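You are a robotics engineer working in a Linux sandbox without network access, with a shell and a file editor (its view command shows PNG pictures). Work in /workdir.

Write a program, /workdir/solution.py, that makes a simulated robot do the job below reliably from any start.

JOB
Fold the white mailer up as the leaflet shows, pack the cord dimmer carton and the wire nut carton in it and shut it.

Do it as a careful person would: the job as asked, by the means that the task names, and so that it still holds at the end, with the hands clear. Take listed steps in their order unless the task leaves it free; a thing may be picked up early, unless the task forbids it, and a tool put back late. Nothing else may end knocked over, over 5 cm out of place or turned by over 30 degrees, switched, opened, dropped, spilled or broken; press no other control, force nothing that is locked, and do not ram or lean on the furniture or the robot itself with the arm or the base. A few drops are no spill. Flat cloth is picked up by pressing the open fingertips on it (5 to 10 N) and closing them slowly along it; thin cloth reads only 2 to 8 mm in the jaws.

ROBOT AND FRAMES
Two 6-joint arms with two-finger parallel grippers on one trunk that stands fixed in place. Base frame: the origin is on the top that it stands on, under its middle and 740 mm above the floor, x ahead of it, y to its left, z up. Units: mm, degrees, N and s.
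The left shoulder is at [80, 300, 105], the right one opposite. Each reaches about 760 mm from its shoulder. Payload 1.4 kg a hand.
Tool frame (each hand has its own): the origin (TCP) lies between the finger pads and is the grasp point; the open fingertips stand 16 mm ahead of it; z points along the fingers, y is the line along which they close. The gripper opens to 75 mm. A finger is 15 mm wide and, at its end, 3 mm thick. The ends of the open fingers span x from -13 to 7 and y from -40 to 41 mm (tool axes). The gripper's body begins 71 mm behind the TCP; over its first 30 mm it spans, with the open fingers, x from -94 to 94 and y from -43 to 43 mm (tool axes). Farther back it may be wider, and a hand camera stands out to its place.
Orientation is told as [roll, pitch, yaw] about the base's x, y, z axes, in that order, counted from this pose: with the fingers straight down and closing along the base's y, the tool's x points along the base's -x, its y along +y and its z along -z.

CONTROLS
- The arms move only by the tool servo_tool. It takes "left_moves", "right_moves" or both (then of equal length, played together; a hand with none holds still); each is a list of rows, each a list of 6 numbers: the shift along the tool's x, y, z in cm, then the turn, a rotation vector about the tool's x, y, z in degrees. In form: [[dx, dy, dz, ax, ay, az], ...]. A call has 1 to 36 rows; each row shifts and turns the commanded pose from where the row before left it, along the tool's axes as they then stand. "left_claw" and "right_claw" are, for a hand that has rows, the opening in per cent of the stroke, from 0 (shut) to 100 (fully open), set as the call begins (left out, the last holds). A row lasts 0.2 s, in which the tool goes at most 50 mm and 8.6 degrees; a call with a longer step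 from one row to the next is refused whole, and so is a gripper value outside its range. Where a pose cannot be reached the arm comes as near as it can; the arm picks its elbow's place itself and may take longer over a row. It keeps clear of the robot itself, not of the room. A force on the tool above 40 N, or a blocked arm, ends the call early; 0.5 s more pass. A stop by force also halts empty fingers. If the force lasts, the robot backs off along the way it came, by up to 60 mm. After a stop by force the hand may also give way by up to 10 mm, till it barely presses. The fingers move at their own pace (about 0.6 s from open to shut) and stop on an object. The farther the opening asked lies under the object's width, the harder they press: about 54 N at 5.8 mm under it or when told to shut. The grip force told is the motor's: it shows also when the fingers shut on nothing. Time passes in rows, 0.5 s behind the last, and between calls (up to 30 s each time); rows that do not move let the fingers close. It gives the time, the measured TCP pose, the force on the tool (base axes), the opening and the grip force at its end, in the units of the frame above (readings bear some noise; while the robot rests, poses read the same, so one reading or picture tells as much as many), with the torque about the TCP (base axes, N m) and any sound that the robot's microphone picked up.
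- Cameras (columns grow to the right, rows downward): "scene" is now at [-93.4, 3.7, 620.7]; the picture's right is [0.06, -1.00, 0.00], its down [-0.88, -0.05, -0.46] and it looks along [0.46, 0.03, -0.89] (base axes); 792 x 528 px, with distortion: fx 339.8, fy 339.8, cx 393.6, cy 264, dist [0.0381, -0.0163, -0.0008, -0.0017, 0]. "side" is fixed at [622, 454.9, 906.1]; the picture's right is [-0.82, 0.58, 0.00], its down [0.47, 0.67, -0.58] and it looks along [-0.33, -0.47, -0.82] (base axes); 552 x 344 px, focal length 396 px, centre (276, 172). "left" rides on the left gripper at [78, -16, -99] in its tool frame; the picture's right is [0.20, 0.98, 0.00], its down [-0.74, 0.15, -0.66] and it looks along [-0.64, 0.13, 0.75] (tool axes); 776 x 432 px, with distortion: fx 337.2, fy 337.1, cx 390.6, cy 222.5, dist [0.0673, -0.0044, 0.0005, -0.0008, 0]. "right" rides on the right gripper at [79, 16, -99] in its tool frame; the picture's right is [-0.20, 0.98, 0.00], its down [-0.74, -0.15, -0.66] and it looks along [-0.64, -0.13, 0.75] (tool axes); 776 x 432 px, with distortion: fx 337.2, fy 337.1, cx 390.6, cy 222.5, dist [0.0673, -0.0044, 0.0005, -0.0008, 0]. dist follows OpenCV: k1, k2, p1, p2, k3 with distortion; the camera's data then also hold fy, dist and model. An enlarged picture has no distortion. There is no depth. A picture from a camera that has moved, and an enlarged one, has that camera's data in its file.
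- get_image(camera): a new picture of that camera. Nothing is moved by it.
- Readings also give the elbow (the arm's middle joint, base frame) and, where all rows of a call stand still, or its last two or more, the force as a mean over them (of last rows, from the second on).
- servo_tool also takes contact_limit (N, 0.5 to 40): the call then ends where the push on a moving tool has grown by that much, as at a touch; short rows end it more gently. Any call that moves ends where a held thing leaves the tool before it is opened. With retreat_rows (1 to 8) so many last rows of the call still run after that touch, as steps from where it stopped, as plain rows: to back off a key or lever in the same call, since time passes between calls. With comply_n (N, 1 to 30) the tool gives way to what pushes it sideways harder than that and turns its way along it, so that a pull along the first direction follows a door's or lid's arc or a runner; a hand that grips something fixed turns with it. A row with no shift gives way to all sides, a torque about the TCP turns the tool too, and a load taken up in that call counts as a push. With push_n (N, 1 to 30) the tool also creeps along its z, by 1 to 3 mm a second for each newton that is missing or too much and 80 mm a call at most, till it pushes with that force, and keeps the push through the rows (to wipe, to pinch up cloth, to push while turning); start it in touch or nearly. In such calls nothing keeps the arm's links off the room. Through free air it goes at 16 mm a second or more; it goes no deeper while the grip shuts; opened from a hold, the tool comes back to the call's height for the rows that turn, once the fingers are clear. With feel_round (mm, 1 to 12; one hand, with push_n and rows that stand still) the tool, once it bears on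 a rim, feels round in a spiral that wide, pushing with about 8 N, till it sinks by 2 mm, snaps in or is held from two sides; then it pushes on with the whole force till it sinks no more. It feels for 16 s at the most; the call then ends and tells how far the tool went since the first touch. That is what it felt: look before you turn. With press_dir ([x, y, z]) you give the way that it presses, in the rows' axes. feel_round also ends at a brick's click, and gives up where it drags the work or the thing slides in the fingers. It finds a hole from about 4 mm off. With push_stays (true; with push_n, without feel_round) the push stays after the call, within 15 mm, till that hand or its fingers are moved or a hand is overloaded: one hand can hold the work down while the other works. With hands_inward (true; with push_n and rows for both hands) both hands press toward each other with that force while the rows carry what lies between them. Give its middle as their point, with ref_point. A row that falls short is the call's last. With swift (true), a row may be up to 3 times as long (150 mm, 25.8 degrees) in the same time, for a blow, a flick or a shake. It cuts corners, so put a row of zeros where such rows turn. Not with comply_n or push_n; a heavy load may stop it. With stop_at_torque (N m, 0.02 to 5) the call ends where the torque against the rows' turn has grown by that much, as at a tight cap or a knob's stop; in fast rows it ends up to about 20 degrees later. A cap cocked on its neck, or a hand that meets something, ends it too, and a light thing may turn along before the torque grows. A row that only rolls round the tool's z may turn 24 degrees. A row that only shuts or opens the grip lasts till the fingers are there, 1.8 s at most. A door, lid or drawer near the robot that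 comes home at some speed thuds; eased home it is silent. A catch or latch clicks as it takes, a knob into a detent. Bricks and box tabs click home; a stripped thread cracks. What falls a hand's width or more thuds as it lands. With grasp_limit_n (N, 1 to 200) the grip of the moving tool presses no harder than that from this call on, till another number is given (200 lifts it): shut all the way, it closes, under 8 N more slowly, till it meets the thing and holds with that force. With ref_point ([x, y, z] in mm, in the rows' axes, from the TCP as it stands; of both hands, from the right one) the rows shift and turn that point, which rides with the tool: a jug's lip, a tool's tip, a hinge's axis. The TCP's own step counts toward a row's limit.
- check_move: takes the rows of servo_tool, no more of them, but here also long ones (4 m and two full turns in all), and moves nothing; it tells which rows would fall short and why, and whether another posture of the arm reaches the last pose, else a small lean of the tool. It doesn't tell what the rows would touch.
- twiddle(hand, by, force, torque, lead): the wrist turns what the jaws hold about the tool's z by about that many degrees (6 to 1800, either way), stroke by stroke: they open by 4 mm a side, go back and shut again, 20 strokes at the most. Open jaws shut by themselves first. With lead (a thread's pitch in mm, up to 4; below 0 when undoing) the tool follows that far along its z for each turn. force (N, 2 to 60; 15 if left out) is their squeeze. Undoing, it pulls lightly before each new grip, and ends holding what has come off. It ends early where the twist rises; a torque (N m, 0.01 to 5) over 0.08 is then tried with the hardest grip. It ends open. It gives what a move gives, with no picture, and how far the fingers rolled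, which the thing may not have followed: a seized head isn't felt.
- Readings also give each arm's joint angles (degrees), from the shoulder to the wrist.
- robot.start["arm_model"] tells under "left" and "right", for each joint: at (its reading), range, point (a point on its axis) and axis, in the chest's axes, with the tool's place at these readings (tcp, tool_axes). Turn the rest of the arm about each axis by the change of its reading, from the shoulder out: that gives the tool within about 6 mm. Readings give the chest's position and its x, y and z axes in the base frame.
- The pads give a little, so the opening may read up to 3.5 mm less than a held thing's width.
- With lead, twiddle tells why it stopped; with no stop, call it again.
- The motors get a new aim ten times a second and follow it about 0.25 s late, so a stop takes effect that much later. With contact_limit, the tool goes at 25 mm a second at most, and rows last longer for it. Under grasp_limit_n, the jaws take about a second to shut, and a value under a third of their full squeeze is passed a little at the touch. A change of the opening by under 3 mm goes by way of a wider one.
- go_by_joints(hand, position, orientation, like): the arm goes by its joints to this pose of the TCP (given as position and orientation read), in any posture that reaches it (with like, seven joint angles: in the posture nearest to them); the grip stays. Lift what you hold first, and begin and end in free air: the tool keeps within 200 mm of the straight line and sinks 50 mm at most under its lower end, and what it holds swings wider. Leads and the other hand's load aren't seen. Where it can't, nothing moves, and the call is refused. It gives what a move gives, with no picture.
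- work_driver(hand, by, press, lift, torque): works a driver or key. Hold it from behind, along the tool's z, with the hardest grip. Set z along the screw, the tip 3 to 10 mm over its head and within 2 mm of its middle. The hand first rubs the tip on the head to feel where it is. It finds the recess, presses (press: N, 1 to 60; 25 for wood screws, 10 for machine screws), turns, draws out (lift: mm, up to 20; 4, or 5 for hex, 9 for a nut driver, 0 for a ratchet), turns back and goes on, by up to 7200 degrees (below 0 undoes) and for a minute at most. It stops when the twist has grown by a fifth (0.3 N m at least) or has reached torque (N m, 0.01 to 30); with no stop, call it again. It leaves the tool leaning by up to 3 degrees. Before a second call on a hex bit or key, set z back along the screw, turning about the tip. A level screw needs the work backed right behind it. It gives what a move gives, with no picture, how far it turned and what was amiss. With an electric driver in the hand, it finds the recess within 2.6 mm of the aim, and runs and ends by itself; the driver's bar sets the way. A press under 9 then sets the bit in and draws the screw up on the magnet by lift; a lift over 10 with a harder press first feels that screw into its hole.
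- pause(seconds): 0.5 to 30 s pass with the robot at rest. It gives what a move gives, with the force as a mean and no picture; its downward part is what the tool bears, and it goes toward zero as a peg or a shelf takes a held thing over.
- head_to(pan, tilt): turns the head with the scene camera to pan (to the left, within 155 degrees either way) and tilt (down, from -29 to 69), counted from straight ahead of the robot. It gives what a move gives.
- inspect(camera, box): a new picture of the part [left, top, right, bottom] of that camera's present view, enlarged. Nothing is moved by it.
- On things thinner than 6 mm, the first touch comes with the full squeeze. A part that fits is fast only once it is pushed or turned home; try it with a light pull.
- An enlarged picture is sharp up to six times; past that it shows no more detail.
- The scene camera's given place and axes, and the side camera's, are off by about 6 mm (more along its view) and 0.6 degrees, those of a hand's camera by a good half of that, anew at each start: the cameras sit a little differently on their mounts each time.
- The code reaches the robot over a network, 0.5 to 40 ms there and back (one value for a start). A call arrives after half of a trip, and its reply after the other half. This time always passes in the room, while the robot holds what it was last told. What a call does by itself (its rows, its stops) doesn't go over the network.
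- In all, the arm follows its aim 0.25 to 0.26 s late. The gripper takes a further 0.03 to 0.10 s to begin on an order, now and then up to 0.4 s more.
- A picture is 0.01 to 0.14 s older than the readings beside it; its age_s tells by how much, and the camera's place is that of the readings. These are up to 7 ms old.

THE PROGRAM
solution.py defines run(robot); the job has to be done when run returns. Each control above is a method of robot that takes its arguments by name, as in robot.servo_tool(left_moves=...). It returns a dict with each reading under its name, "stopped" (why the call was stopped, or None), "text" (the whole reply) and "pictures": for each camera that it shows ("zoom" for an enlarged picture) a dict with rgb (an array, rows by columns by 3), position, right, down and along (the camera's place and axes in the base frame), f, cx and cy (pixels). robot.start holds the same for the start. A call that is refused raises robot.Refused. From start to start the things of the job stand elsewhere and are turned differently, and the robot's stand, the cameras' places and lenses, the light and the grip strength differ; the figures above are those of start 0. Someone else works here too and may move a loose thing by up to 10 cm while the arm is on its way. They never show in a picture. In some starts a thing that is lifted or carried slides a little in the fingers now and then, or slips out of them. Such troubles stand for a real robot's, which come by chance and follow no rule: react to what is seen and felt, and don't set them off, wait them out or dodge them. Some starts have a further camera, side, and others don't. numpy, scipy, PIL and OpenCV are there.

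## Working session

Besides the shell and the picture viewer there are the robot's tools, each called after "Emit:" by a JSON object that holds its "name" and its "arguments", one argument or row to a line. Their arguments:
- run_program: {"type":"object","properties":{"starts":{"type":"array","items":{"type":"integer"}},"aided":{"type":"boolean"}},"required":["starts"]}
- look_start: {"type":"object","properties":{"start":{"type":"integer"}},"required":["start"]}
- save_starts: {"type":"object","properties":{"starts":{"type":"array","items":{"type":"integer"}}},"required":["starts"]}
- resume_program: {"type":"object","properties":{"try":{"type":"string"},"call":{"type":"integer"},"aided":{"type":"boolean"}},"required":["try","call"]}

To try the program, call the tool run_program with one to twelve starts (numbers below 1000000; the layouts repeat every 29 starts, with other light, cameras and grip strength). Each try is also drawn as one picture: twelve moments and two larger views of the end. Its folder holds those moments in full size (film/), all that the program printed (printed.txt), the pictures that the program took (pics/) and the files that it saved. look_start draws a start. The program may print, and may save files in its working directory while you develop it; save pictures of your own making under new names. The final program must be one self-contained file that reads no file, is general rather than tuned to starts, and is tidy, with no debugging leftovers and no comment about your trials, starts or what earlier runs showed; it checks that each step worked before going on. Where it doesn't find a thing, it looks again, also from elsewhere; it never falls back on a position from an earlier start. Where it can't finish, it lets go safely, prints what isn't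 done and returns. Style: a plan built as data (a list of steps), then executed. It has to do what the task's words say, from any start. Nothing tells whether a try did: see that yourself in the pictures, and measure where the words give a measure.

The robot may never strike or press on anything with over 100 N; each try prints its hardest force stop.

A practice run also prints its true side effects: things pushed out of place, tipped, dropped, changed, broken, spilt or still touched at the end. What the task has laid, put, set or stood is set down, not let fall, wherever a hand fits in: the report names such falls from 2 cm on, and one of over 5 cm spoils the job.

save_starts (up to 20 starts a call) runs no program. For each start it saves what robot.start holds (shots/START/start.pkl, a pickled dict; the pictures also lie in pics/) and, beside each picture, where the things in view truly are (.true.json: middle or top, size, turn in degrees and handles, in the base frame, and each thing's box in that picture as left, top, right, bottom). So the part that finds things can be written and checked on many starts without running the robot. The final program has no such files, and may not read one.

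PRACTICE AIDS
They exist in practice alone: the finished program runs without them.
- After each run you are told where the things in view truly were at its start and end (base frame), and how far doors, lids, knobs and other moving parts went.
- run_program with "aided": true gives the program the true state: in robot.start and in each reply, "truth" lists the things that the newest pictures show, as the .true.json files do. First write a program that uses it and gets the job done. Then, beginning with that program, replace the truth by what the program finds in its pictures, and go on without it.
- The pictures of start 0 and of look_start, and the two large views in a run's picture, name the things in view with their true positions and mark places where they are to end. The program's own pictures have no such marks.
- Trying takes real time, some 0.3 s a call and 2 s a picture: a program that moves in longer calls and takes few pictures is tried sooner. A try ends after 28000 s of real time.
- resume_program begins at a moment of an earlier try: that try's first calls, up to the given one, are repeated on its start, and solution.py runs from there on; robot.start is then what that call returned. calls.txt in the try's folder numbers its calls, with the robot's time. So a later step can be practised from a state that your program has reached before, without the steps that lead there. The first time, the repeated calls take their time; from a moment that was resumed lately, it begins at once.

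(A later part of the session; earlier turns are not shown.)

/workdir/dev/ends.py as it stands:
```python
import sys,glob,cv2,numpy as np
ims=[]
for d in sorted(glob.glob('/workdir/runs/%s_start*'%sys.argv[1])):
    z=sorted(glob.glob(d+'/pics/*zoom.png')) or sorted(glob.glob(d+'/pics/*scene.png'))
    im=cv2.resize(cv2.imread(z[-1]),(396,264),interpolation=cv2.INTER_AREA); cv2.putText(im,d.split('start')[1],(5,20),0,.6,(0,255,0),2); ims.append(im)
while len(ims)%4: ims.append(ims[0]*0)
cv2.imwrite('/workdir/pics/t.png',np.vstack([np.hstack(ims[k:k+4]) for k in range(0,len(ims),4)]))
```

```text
truly, at the start (base frame, mm): white mailer middle [172.0, 8.0, 2.0], turned 101.0 degrees; cord dimmer carton middle [195.0, 359.0, 9.0], turned -64.0 degrees; white mailer inside top [168.0, 7.0, 3.0], turned 101.0 degrees; wire nut carton middle [300.0, -334.0, 9.0], turned -130.0 degrees; white mailer left inner wall middle [209.0, -177.0, 2.0], turned to -0.0 degrees (shut 90.0, open 0.0); white mailer right front ear middle [232.0, 129.0, 2.0], turned to -0.0 degrees (shut 90.0, open 0.0); white mailer left wall top middle [202.0, -144.0, 2.0], turned to -0.0 degrees (shut 90.0, open 0.0); white mailer left front ear middle [273.0, -82.0, 2.0], turned to -0.0 degrees (shut 90.0, open 0.0); white mailer left outer wall middle [195.0, -110.0, 2.0], turned to -0.0 degrees (shut 90.0, open 0.0); white mailer right inner wall middle [136.0, 193.0, 2.0], turned to -0.0 degrees (shut 90.0, open 0.0); white mailer right wall top middle [142.0, 160.0, 2.0], turned to -0.0 degrees (shut 90.0, open 0.0); white mailer right outer wall middle [149.0, 126.0, 2.0], turned to -0.0 degrees (shut 90.0, open 0.0); white mailer front wall middle [253.0, 24.0, 2.0], turned to 0.0 degrees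 (shut 90.0, open 0.0); white mailer left back ear middle [113.0, -113.0, 2.0], turned to 0.0 degrees (shut 90.0, open 0.0); white mailer right back ear middle [71.0, 98.0, 2.0], turned to 0.0 degrees (shut 90.0, open 0.0); white mailer left lid wing middle [30.0, -122.0, 2.0], turned to 0.0 degrees (shut 90.0, open 0.0)
truly, at the end (base frame, mm): white mailer middle [290.0, -2.0, 2.0], turned -90.0 degrees; cord dimmer carton middle [286.0, -4.0, 12.0], turned -90.0 degrees; white mailer inside top [294.0, -2.0, 3.0], turned -90.0 degrees; wire nut carton middle [287.0, -2.0, 30.0], turned -91.0 degrees; white mailer right wall top middle [290.0, -87.0, 64.0], turned to 94.7 degrees (shut 90.0, open 0.0); white mailer left wall top middle [290.0, 83.0, 64.0], turned to 91.8 degrees (shut 90.0, open 0.0); white mailer right outer wall middle [290.0, -90.0, 33.0], turned to 89.6 degrees (shut 90.0, open 0.0); white mailer right front ear middle [260.0, -87.0, 33.0], turned to 89.4 degrees (shut 90.0, open 0.0); white mailer left outer wall middle [290.0, 87.0, 33.0], turned to 89.6 degrees (shut 90.0, open 0.0); white mailer left front ear middle [260.0, 83.0, 33.0], turned to 89.4 degrees (shut 90.0, open 0.0); white mailer right inner wall middle [290.0, -83.0, 33.0], turned to 84.6 degrees (shut 90.0, open 0.0); white mailer right lid wing middle [292.0, -79.0, 39.0], turned to 90.5 degrees (shut 90.0, open 0.0); white mailer left inner wall middle [290.0, 80.0, 34.0], turned to 87.5 degrees (shut 90.0, open 0.0); white mailer left lid wing middle [292.0, 75.0, 39.0], turned to 90.7 degrees (shut 90.0, open 0.0); white mailer left back ear middle [318.0, 83.0, 31.0], turned to 89.5 degrees (shut 90.0, open 0.0); white mailer lid middle [290.0, -2.0, 62.0], turned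 to 91.4 degrees (shut 90.0, open 0.0)
truly, parts that move: white mailer left inner wall turns from 90 (shut) to 0 (open) degrees: -0 at the start, -0.1 to 109.3 on the way, 87.5 at the end; white mailer right front ear turns from 90 (shut) to 0 (open) degrees: -0 at the start, -47 to 148.4 on the way, 89.4 at the end; white mailer left wall top turns from 90 (shut) to 0 (open) degrees: -0 at the start, -0.7 to 99.1 on the way, 91.8 at the end; white mailer left front ear turns from 90 (shut) to 0 (open) degrees: -0 at the start, -47 to 148.5 on the way, 89.4 at the end; white mailer left outer wall turns from 90 (shut) to 0 (open) degrees: -0 at the start, -2 to 90.4 on the way, 89.6 at the end; white mailer right inner wall turns from 90 (shut) to 0 (open) degrees: -0 at the start, -0 to 110.5 on the way, 84.6 at the end; white mailer right wall top turns from 90 (shut) to 0 (open) degrees: -0 at the start, -0.7 to 98.6 on the way, 94.7 at the end; white mailer right outer wall turns from 90 (shut) to 0 (open) degrees: -0 at the start, -3.9 to 90.4 on the way, 89.6 at the end
The mailer is folded, packed and shut.

start 262: the program ran to its end; ended at 702 s after 381 calls; force stops 0; side effects: none; picture: runs/104_start262/film.png
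truly, at the start (base frame, mm): white mailer middle [296.0, 7.0, 2.0], turned 95.0 degrees; cord dimmer carton middle [250.0, 429.0, 9.0], turned 46.0 degrees; white mailer inside top [292.0, 7.0, 3.0], turned 95.0 degrees; wire nut carton middle [250.0, -322.0, 9.0], turned -56.0 degrees; white mailer left inner wall middle [314.0, -181.0, 2.0], turned to -0.0 degrees (shut 90.0, open 0.0); white mailer left wall top middle [311.0, -147.0, 2.0], turned to -0.0 degrees (shut 90.0, open 0.0); yellow t-shirt middle [50.0, 578.0, 35.0], its own corners (two of the hem, then the upper outer ends) [[77.0, 536.0, 1.0], [40.0, 576.0, 1.0], [77.0, 691.0, 1.0], [86.0, 608.0, 1.0]], the middle of its top edge [71.0, 610.0, 58.0], 16% lying open; white mailer left front ear middle [388.0, -92.0, 2.0], turned to -0.0 degrees (shut 90.0, open 0.0); white mailer left outer wall middle [308.0, -112.0, 2.0], turned to -0.0 degrees (shut 90.0, open 0.0); white mailer left back ear middle [225.0, -108.0, 2.0], turned to 0.0 degrees (shut 90.0, open 0.0); white mailer right inner wall middle [278.0, 195.0, 2.0], turned to -0.0 degrees (shut 90.0, open 0.0); white mailer front wall middle [378.0, 15.0, 2.0], turned to 0.0 degrees (shut 90.0, open 0.0); white mailer left lid wing middle [142.0, -108.0, 2.0], turned to 0.0 degrees (shut 90.0, open 0.0); white mailer right wall top middle [281.0, 161.0, 2.0], turned to -0.0 degrees (shut 90.0, open 0.0); white mailer back wall middle [213.0, -1.0, 2.0], turned to -0.0 degrees (shut 90.0, open 0.0); white mailer right outer wall middle [285.0, 127.0, 2.0], turned to -0.0 degrees (shut 90.0, open 0.0)
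truly, at the end (base frame, mm): white mailer middle [292.0, -5.0, 2.0], turned -89.0 degrees; cord dimmer carton middle [289.0, -9.0, 12.0], turned -88.0 degrees; white mailer inside top [296.0, -4.0, 3.0], turned -89.0 degrees; wire nut carton middle [289.0, -7.0, 30.0], turned 90.0 degrees; white mailer right wall top middle [294.0, -90.0, 64.0], turned to 94.9 degrees (shut 90.0, open 0.0); white mailer left wall top middle [290.0, 81.0, 64.0], turned to 93.1 degrees (shut 90.0, open 0.0); white mailer right outer wall middle [294.0, -93.0, 33.0], turned to 89.6 degrees (shut 90.0, open 0.0); white mailer right front ear middle [263.0, -90.0, 33.0], turned to 89.4 degrees (shut 90.0, open 0.0); white mailer left outer wall middle [290.0, 84.0, 33.0], turned to 89.6 degrees (shut 90.0, open 0.0); white mailer right inner wall middle [294.0, -86.0, 33.0], turned to 84.4 degrees (shut 90.0, open 0.0); white mailer right lid wing middle [295.0, -81.0, 39.0], turned to 91.3 degrees (shut 90.0, open 0.0); white mailer left front ear middle [260.0, 80.0, 33.0], turned to 89.4 degrees (shut 90.0, open 0.0); white mailer right back ear middle [322.0, -89.0, 31.0], turned to 89.5 degrees (shut 90.0, open 0.0); white mailer left inner wall middle [291.0, 77.0, 34.0], turned to 86.3 degrees (shut 90.0, open 0.0); white mailer left lid wing middle [292.0, 72.0, 39.0], turned to 90.4 degrees (shut 90.0, open 0.0); white mailer left back ear middle [319.0, 81.0, 31.0], turned to 89.5 degrees (shut 90.0, open 0.0)
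truly, parts that move: white mailer left inner wall turns from 90 (shut) to 0 (open) degrees: -0 at the start, -0 to 111.5 on the way, 86.3 at the end; white mailer left wall top turns from 90 (shut) to 0 (open) degrees: -0 at the start, -0.7 to 99.1 on the way, 93.1 at the end; white mailer left front ear turns from 90 (shut) to 0 (open) degrees: -0 at the start, -36.2 to 148.9 on the way, 89.4 at the end; white mailer left outer wall turns from 90 (shut) to 0 (open) degrees: -0 at the start, -2.6 to 90.4 on the way, 89.6 at the end; white mailer left back ear turns from 90 (shut) to 0 (open) degrees: 0 at the start, -0.2 to 147.8 on the way, 89.5 at the end; white mailer right inner wall turns from 90 (shut) to 0 (open) degrees: -0 at the start, -0 to 109.7 on the way, 84.4 at the end; white mailer front wall turns from 90 (shut) to 0 (open) degrees: 0 at the start, -26.6 to 150.6 on the way, 86.2 at the end; white mailer left lid wing turns from 90 (shut) to 0 (open) degrees: 0 at the start, -0.2 to 172 on the way, 90.4 at the end
The mailer is folded, packed and shut.

start 263: the program ran to its end; ended at 756 s after 416 calls; force stops 0; side effects: none; picture: runs/104_start263/film.png
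truly, at the start (base frame, mm): white mailer middle [205.0, 102.0, 2.0], turned 120.0 degrees; cord dimmer carton middle [257.0, 592.0, 9.0], turned -60.0 degrees; white mailer inside top [201.0, 100.0, 3.0], turned 120.0 degrees; wire nut carton middle [238.0, -100.0, 9.0], turned -57.0 degrees; white mailer right front ear middle [222.0, 235.0, 2.0], turned to -0.0 degrees (shut 90.0, open 0.0); white mailer front wall middle [276.0, 143.0, 2.0], turned to 0.0 degrees (shut 90.0, open 0.0); white mailer left front ear middle [329.0, 49.0, 2.0], turned to -0.0 degrees (shut 90.0, open 0.0); white mailer left inner wall middle [298.0, -62.0, 2.0], turned to -0.0 degrees (shut 90.0, open 0.0); white mailer right outer wall middle [145.0, 206.0, 2.0], turned to -0.0 degrees (shut 90.0, open 0.0); white mailer right wall top middle [128.0, 236.0, 2.0], turned to -0.0 degrees (shut 90.0, open 0.0); white mailer right inner wall middle [111.0, 265.0, 2.0], turned to -0.0 degrees (shut 90.0, open 0.0); white mailer left wall top middle [281.0, -33.0, 2.0], turned to -0.0 degrees (shut 90.0, open 0.0); white mailer left outer wall middle [264.0, -3.0, 2.0], turned to -0.0 degrees (shut 90.0, open 0.0); white mailer left back ear middle [187.0, -32.0, 2.0], turned to 0.0 degrees (shut 90.0, open 0.0); white mailer right back ear middle [80.0, 154.0, 2.0], turned to 0.0 degrees (shut 90.0, open 0.0); white mailer back wall middle [132.0, 60.0, 2.0], turned to -0.0 degrees (shut 90.0, open 0.0)
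truly, at the end (base frame, mm): white mailer middle [297.0, 0.0, 2.0], turned -91.0 degrees; cord dimmer carton middle [293.0, -2.0, 12.0], turned 89.0 degrees; white mailer inside top [301.0, 0.0, 3.0], turned -91.0 degrees; wire nut carton middle [291.0, 2.0, 30.0], turned 88.0 degrees; white mailer left wall top middle [298.0, 85.0, 64.0], turned to 91.7 degrees (shut 90.0, open 0.0); white mailer right wall top middle [295.0, -85.0, 64.0], turned to 93.2 degrees (shut 90.0, open 0.0); white mailer left outer wall middle [298.0, 88.0, 33.0], turned to 89.6 degrees (shut 90.0, open 0.0); white mailer left front ear middle [267.0, 86.0, 33.0], turned to 89.4 degrees (shut 90.0, open 0.0); white mailer left inner wall middle [298.0, 81.0, 34.0], turned to 87.6 degrees (shut 90.0, open 0.0); white mailer left lid wing middle [300.0, 77.0, 39.0], turned to 90.4 degrees (shut 90.0, open 0.0); white mailer right outer wall middle [295.0, -89.0, 33.0], turned to 89.6 degrees (shut 90.0, open 0.0); white mailer right front ear middle [264.0, -85.0, 33.0], turned to 89.4 degrees (shut 90.0, open 0.0); white mailer left back ear middle [327.0, 84.0, 31.0], turned to 89.5 degrees (shut 90.0, open 0.0); white mailer right inner wall middle [295.0, -81.0, 34.0], turned to 86.1 degrees (shut 90.0, open 0.0); white mailer right lid wing middle [296.0, -77.0, 39.0], turned to 91.2 degrees (shut 90.0, open 0.0); white mailer right back ear middle [323.0, -86.0, 31.0], turned to 89.5 degrees (shut 90.0, open 0.0)
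truly, parts that move: white mailer right front ear turns from 90 (shut) to 0 (open) degrees: -0 at the start, -34.7 to 148.8 on the way, 89.4 at the end; white mailer front wall turns from 90 (shut) to 0 (open) degrees: 0 at the start, -26.8 to 150.2 on the way, 85.8 at the end; white mailer left front ear turns from 90 (shut) to 0 (open) degrees: -0 at the start, -34.7 to 148.8 on the way, 89.4 at the end; white mailer left inner wall turns from 90 (shut) to 0 (open) degrees: -0 at the start, -0 to 111.6 on the way, 87.6 at the end; white mailer right outer wall turns from 90 (shut) to 0 (open) degrees: -0 at the start, -4.1 to 90.4 on the way, 89.6 at the end; white mailer right wall top turns from 90 (shut) to 0 (open) degrees: -0 at the start, -0.6 to 97.9 on the way, 93.2 at the end; white mailer right inner wall turns from 90 (shut) to 0 (open) degrees: -0 at the start, -0 to 109.8 on the way, 86.1 at the end; white mailer left wall top turns from 90 (shut) to 0 (open) degrees: -0 at the start, -0.7 to 98.6 on the way, 91.7 at the end
The mailer is folded, packed and shut.

start 265: the program ran to its end; ended at 763 s after 419 calls; force stops 0; side effects: none; picture: runs/104_start265/film.png
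truly, at the start (base frame, mm): white mailer middle [190.0, 166.0, 2.0], turned 101.0 degrees; cord dimmer carton middle [276.0, 486.0, 9.0], turned 127.0 degrees; white mailer inside top [186.0, 165.0, 3.0], turned 101.0 degrees; wire nut carton middle [237.0, -121.0, 9.0], turned -156.0 degrees; white mailer right inner wall middle [155.0, 351.0, 2.0], turned to -0.0 degrees (shut 90.0, open 0.0); yellow t-shirt middle [0.0, 728.0, 35.0], its own corners (two of the hem, then the upper outer ends) [[27.0, 686.0, 1.0], [-10.0, 726.0, 1.0], [27.0, 841.0, 1.0], [36.0, 758.0, 1.0]], the middle of its top edge [21.0, 760.0, 58.0], 16% lying open; white mailer right wall top middle [162.0, 318.0, 2.0], turned to -0.0 degrees (shut 90.0, open 0.0); white mailer right outer wall middle [168.0, 284.0, 2.0], turned to -0.0 degrees (shut 90.0, open 0.0); white mailer right front ear middle [251.0, 286.0, 2.0], turned to -0.0 degrees (shut 90.0, open 0.0); white mailer right back ear middle [90.0, 256.0, 2.0], turned to 0.0 degrees (shut 90.0, open 0.0); white mailer left inner wall middle [225.0, -20.0, 2.0], turned to -0.0 degrees (shut 90.0, open 0.0); white mailer right lid wing middle [10.0, 234.0, 2.0], turned to 0.0 degrees (shut 90.0, open 0.0); white mailer left wall top middle [219.0, 13.0, 2.0], turned to -0.0 degrees (shut 90.0, open 0.0); white mailer front wall middle [272.0, 181.0, 2.0], turned to 0.0 degrees (shut 90.0, open 0.0); white mailer left front ear middle [290.0, 75.0, 2.0], turned to -0.0 degrees (shut 90.0, open 0.0); white mailer left outer wall middle [213.0, 48.0, 2.0], turned to -0.0 degrees (shut 90.0, open 0.0)
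truly, at the end (base frame, mm): white mailer middle [293.0, 3.0, 2.0], turned -91.0 degrees; cord dimmer carton middle [290.0, 3.0, 12.0], turned 89.0 degrees; white mailer inside top [297.0, 3.0, 3.0], turned -91.0 degrees; wire nut carton middle [288.0, 2.0, 30.0], turned -90.0 degrees; white mailer right wall top middle [291.0, -82.0, 64.0], turned to 94.2 degrees (shut 90.0, open 0.0); white mailer left wall top middle [294.0, 88.0, 64.0], turned to 92.2 degrees (shut 90.0, open 0.0); white mailer right outer wall middle [291.0, -86.0, 33.0], turned to 89.6 degrees (shut 90.0, open 0.0); white mailer right front ear middle [261.0, -82.0, 32.0], turned to 89.4 degrees (shut 90.0, open 0.0); white mailer right inner wall middle [291.0, -78.0, 33.0], turned to 85.2 degrees (shut 90.0, open 0.0); white mailer left outer wall middle [294.0, 91.0, 33.0], turned to 89.6 degrees (shut 90.0, open 0.0); white mailer right lid wing middle [293.0, -74.0, 39.0], turned to 90.4 degrees (shut 90.0, open 0.0); white mailer right back ear middle [319.0, -83.0, 31.0], turned to 89.5 degrees (shut 90.0, open 0.0); white mailer left front ear middle [265.0, 89.0, 32.0], turned to 89.4 degrees (shut 90.0, open 0.0); white mailer left inner wall middle [294.0, 84.0, 34.0], turned to 87.1 degrees (shut 90.0, open 0.0); white mailer left lid wing middle [296.0, 80.0, 39.0], turned to 90.7 degrees (shut 90.0, open 0.0); white mailer left back ear middle [323.0, 87.0, 31.0], turned to 89.5 degrees (shut 90.0, open 0.0)
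truly, parts that move: white mailer right inner wall turns from 90 (shut) to 0 (open) degrees: -0 at the start, -0 to 112.8 on the way, 85.2 at the end; white mailer right wall top turns from 90 (shut) to 0 (open) degrees: -0 at the start, -0.7 to 99.1 on the way, 94.2 at the end; white mailer right outer wall turns from 90 (shut) to 0 (open) degrees: -0 at the start, -1.4 to 90.4 on the way, 89.6 at the end; white mailer right front ear turns from 90 (shut) to 0 (open) degrees: -0 at the start, -49.9 to 149.2 on the way, 89.4 at the end; white mailer right back ear turns from 90 (shut) to 0 (open) degrees: 0 at the start, -0.1 to 150.1 on the way, 89.5 at the end; white mailer left inner wall turns from 90 (shut) to 0 (open) degrees: -0 at the start, -0 to 113.2 on the way, 87.1 at the end; white mailer right lid wing turns from 90 (shut) to 0 (open) degrees: 0 at the start, -1.1 to 172 on the way, 90.4 at the end; white mailer left wall top turns from 90 (shut) to 0 (open) degrees: -0 at the start, -0.8 to 98.6 on the way, 92.2 at the end
make room by the wire nut carton: the wire nut carton is not in the fingers; trying again
The mailer is folded, packed and shut.
```

```bash
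cd /workdir; for d in runs/104_*; do echo "== $d"; cut -c1-220 $d/printed.txt; done; python3 dev/ends.py 104
```

```text
== runs/104_start256
pack the cord dimmer carton: stopped in row 9 (left hand): the held thing left the tool; the commanded pose is now the measured one; trying again
The mailer is folded, packed and shut.
== runs/104_start257
The mailer is folded, packed and shut.
== runs/104_start258
pack the wire nut carton: the wire nut carton is not in the fingers; trying again
pack the wire nut carton: a pose is out of the right arm's reach; trying again
The mailer is folded, packed and shut.
== runs/104_start259
The mailer is folded, packed and shut.
== runs/104_start260
make room by the wire nut carton: stopped in row 1 (right hand): the force on the tool changed by as much as was asked; the commanded pose now lies on the row's line, as far along as the tool got; trying again
The mailer is folded, packed and shut.
== runs/104_start261
The mailer is folded, packed and shut.
== runs/104_start262
The mailer is folded, packed and shut.
== runs/104_start263
The mailer is folded, packed and shut.
== runs/104_start265
make room by the wire nut carton: the wire nut carton is not in the fingers; trying again
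The mailer is folded, packed and shut.
== runs/104_start282
The mailer is folded, packed and shut.
== runs/104_start293
draw the blank between the hands: the blank does not follow the fingers; trying again
The mailer is folded, packed and shut.
== runs/104_start351
The mailer is folded, packed and shut.
```

View /workdir/pics/t.png

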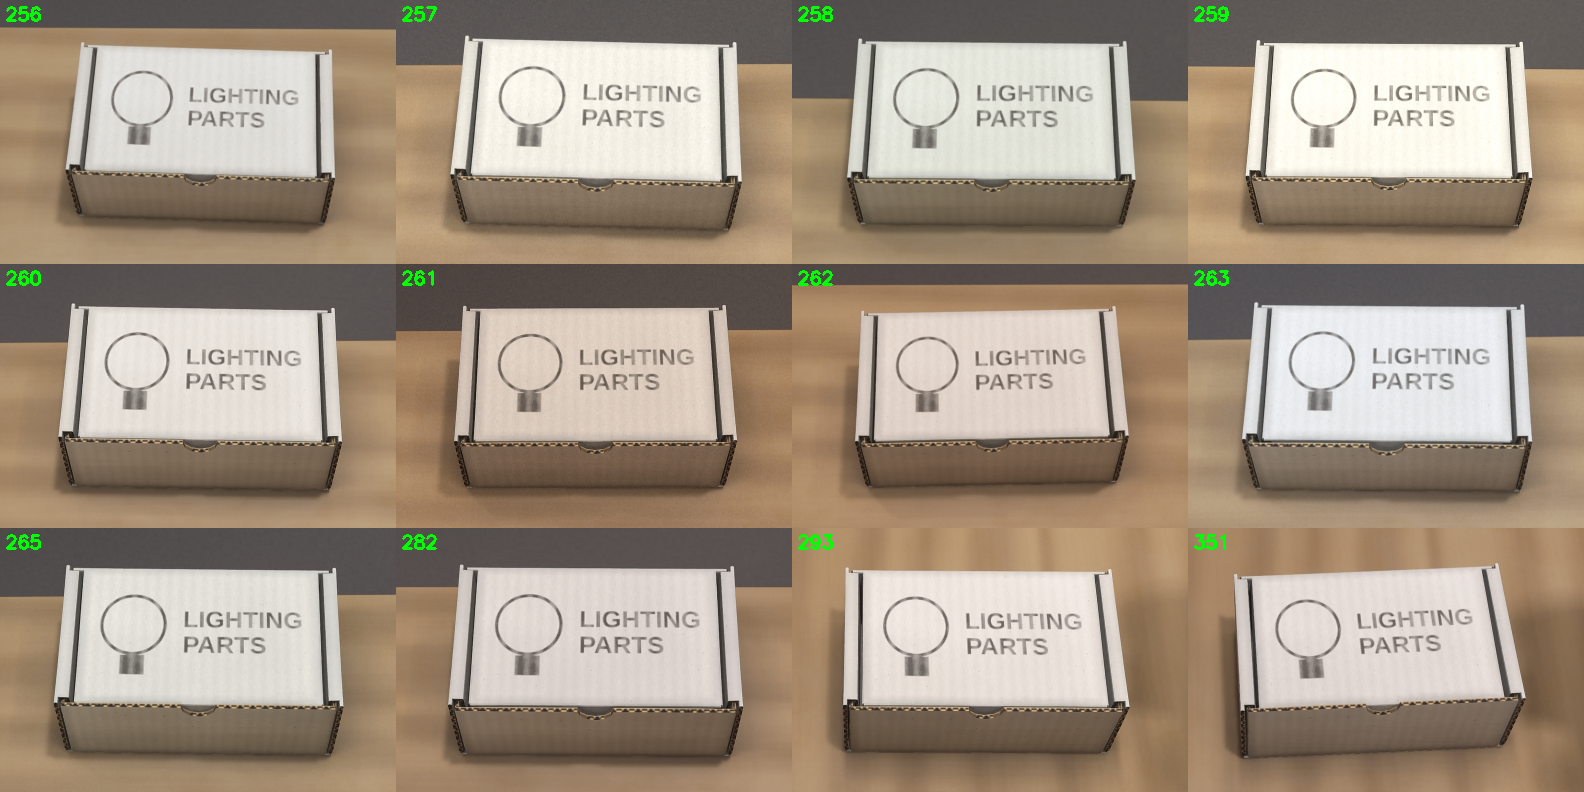

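View /workdir/runs/104_start282/film.png

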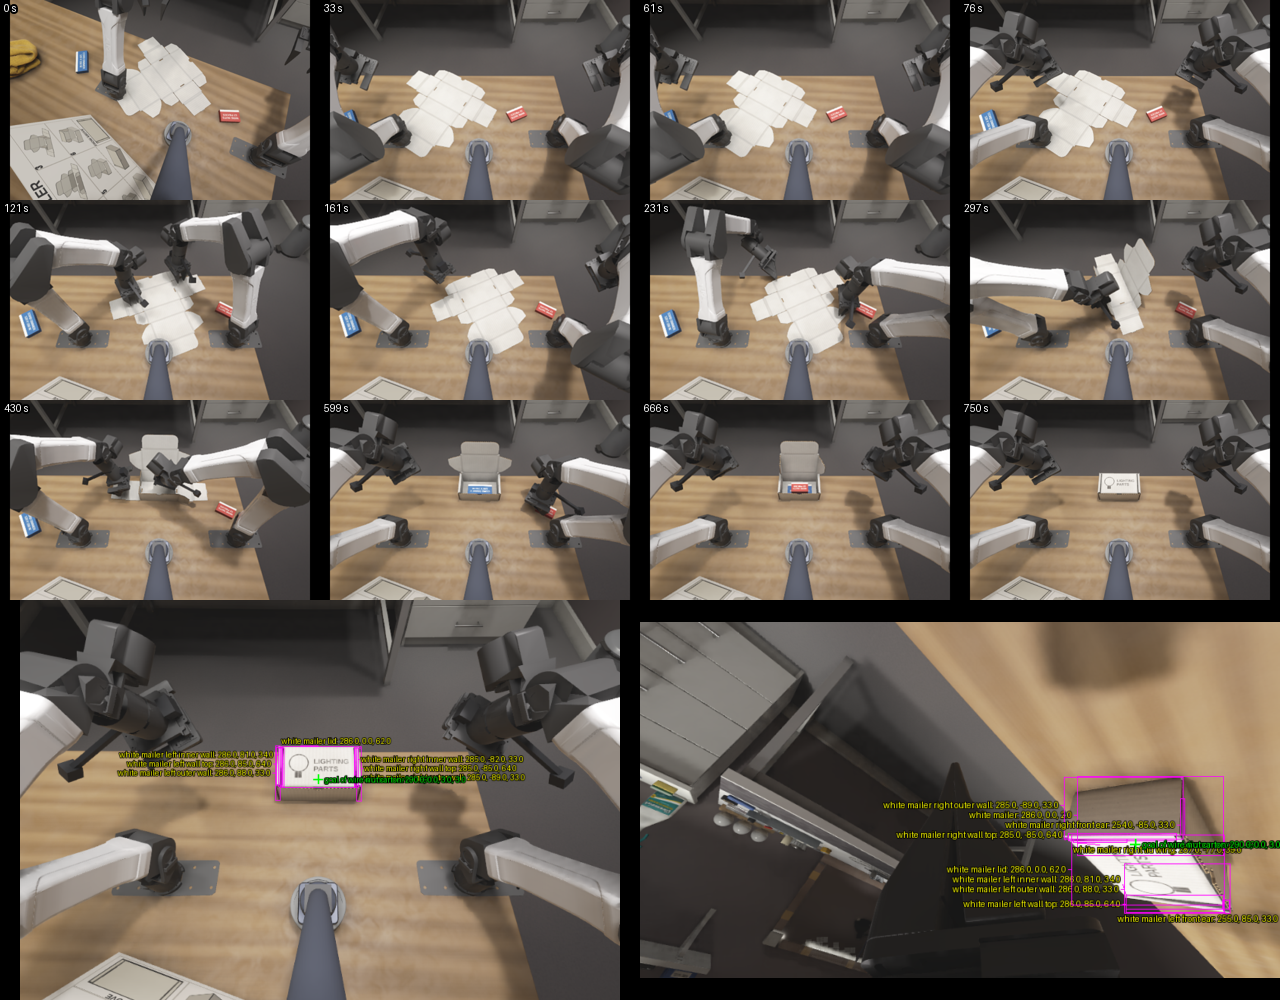

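```bash
cd /workdir && cmp solution.py bak/solution_104.py && cmp solution.py runs/104_start282/solution.py && echo same; grep -nE "open\(|pickle|truth|import os|TODO|debug" solution.py; grep -nE "#.*(start|trial|run [0-9]|layout)" solution.py; wc -l solution.py; ls runs/104_start282/pics/*.png | tail -22; grep -n "print(" solution.py
```

```text
same
1941 solution.py
runs/104_start282/pics/341_zoom.png
runs/104_start282/pics/342_zoom.png
runs/104_start282/pics/347_left.png
runs/104_start282/pics/354_zoom.png
runs/104_start282/pics/360_zoom.png
runs/104_start282/pics/361_zoom.png
runs/104_start282/pics/362_zoom.png
runs/104_start282/pics/366_right.png
runs/104_start282/pics/374_zoom.png
runs/104_start282/pics/380_zoom.png
runs/104_start282/pics/381_zoom.png
runs/104_start282/pics/383_zoom.png
runs/104_start282/pics/398_zoom.png
runs/104_start282/pics/400_zoom.png
runs/104_start282/pics/410_zoom.png
runs/104_start282/pics/412_zoom.png
runs/104_start282/pics/420_zoom.png
runs/104_start282/pics/422_zoom.png
runs/104_start282/pics/434_zoom.png
runs/104_start282/pics/436_zoom.png
runs/104_start282/pics/461_zoom.png
runs/104_start282/pics/462_zoom.png
1929:            print('%s: %s; trying again' % (step.what, trouble))
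1939:            print('Stopped: %s.\nNot done: %s.' % (trouble, '; '.join(s.what for s in PLAN[number:])))
1941:    print('The mailer is folded, packed and shut.')
```

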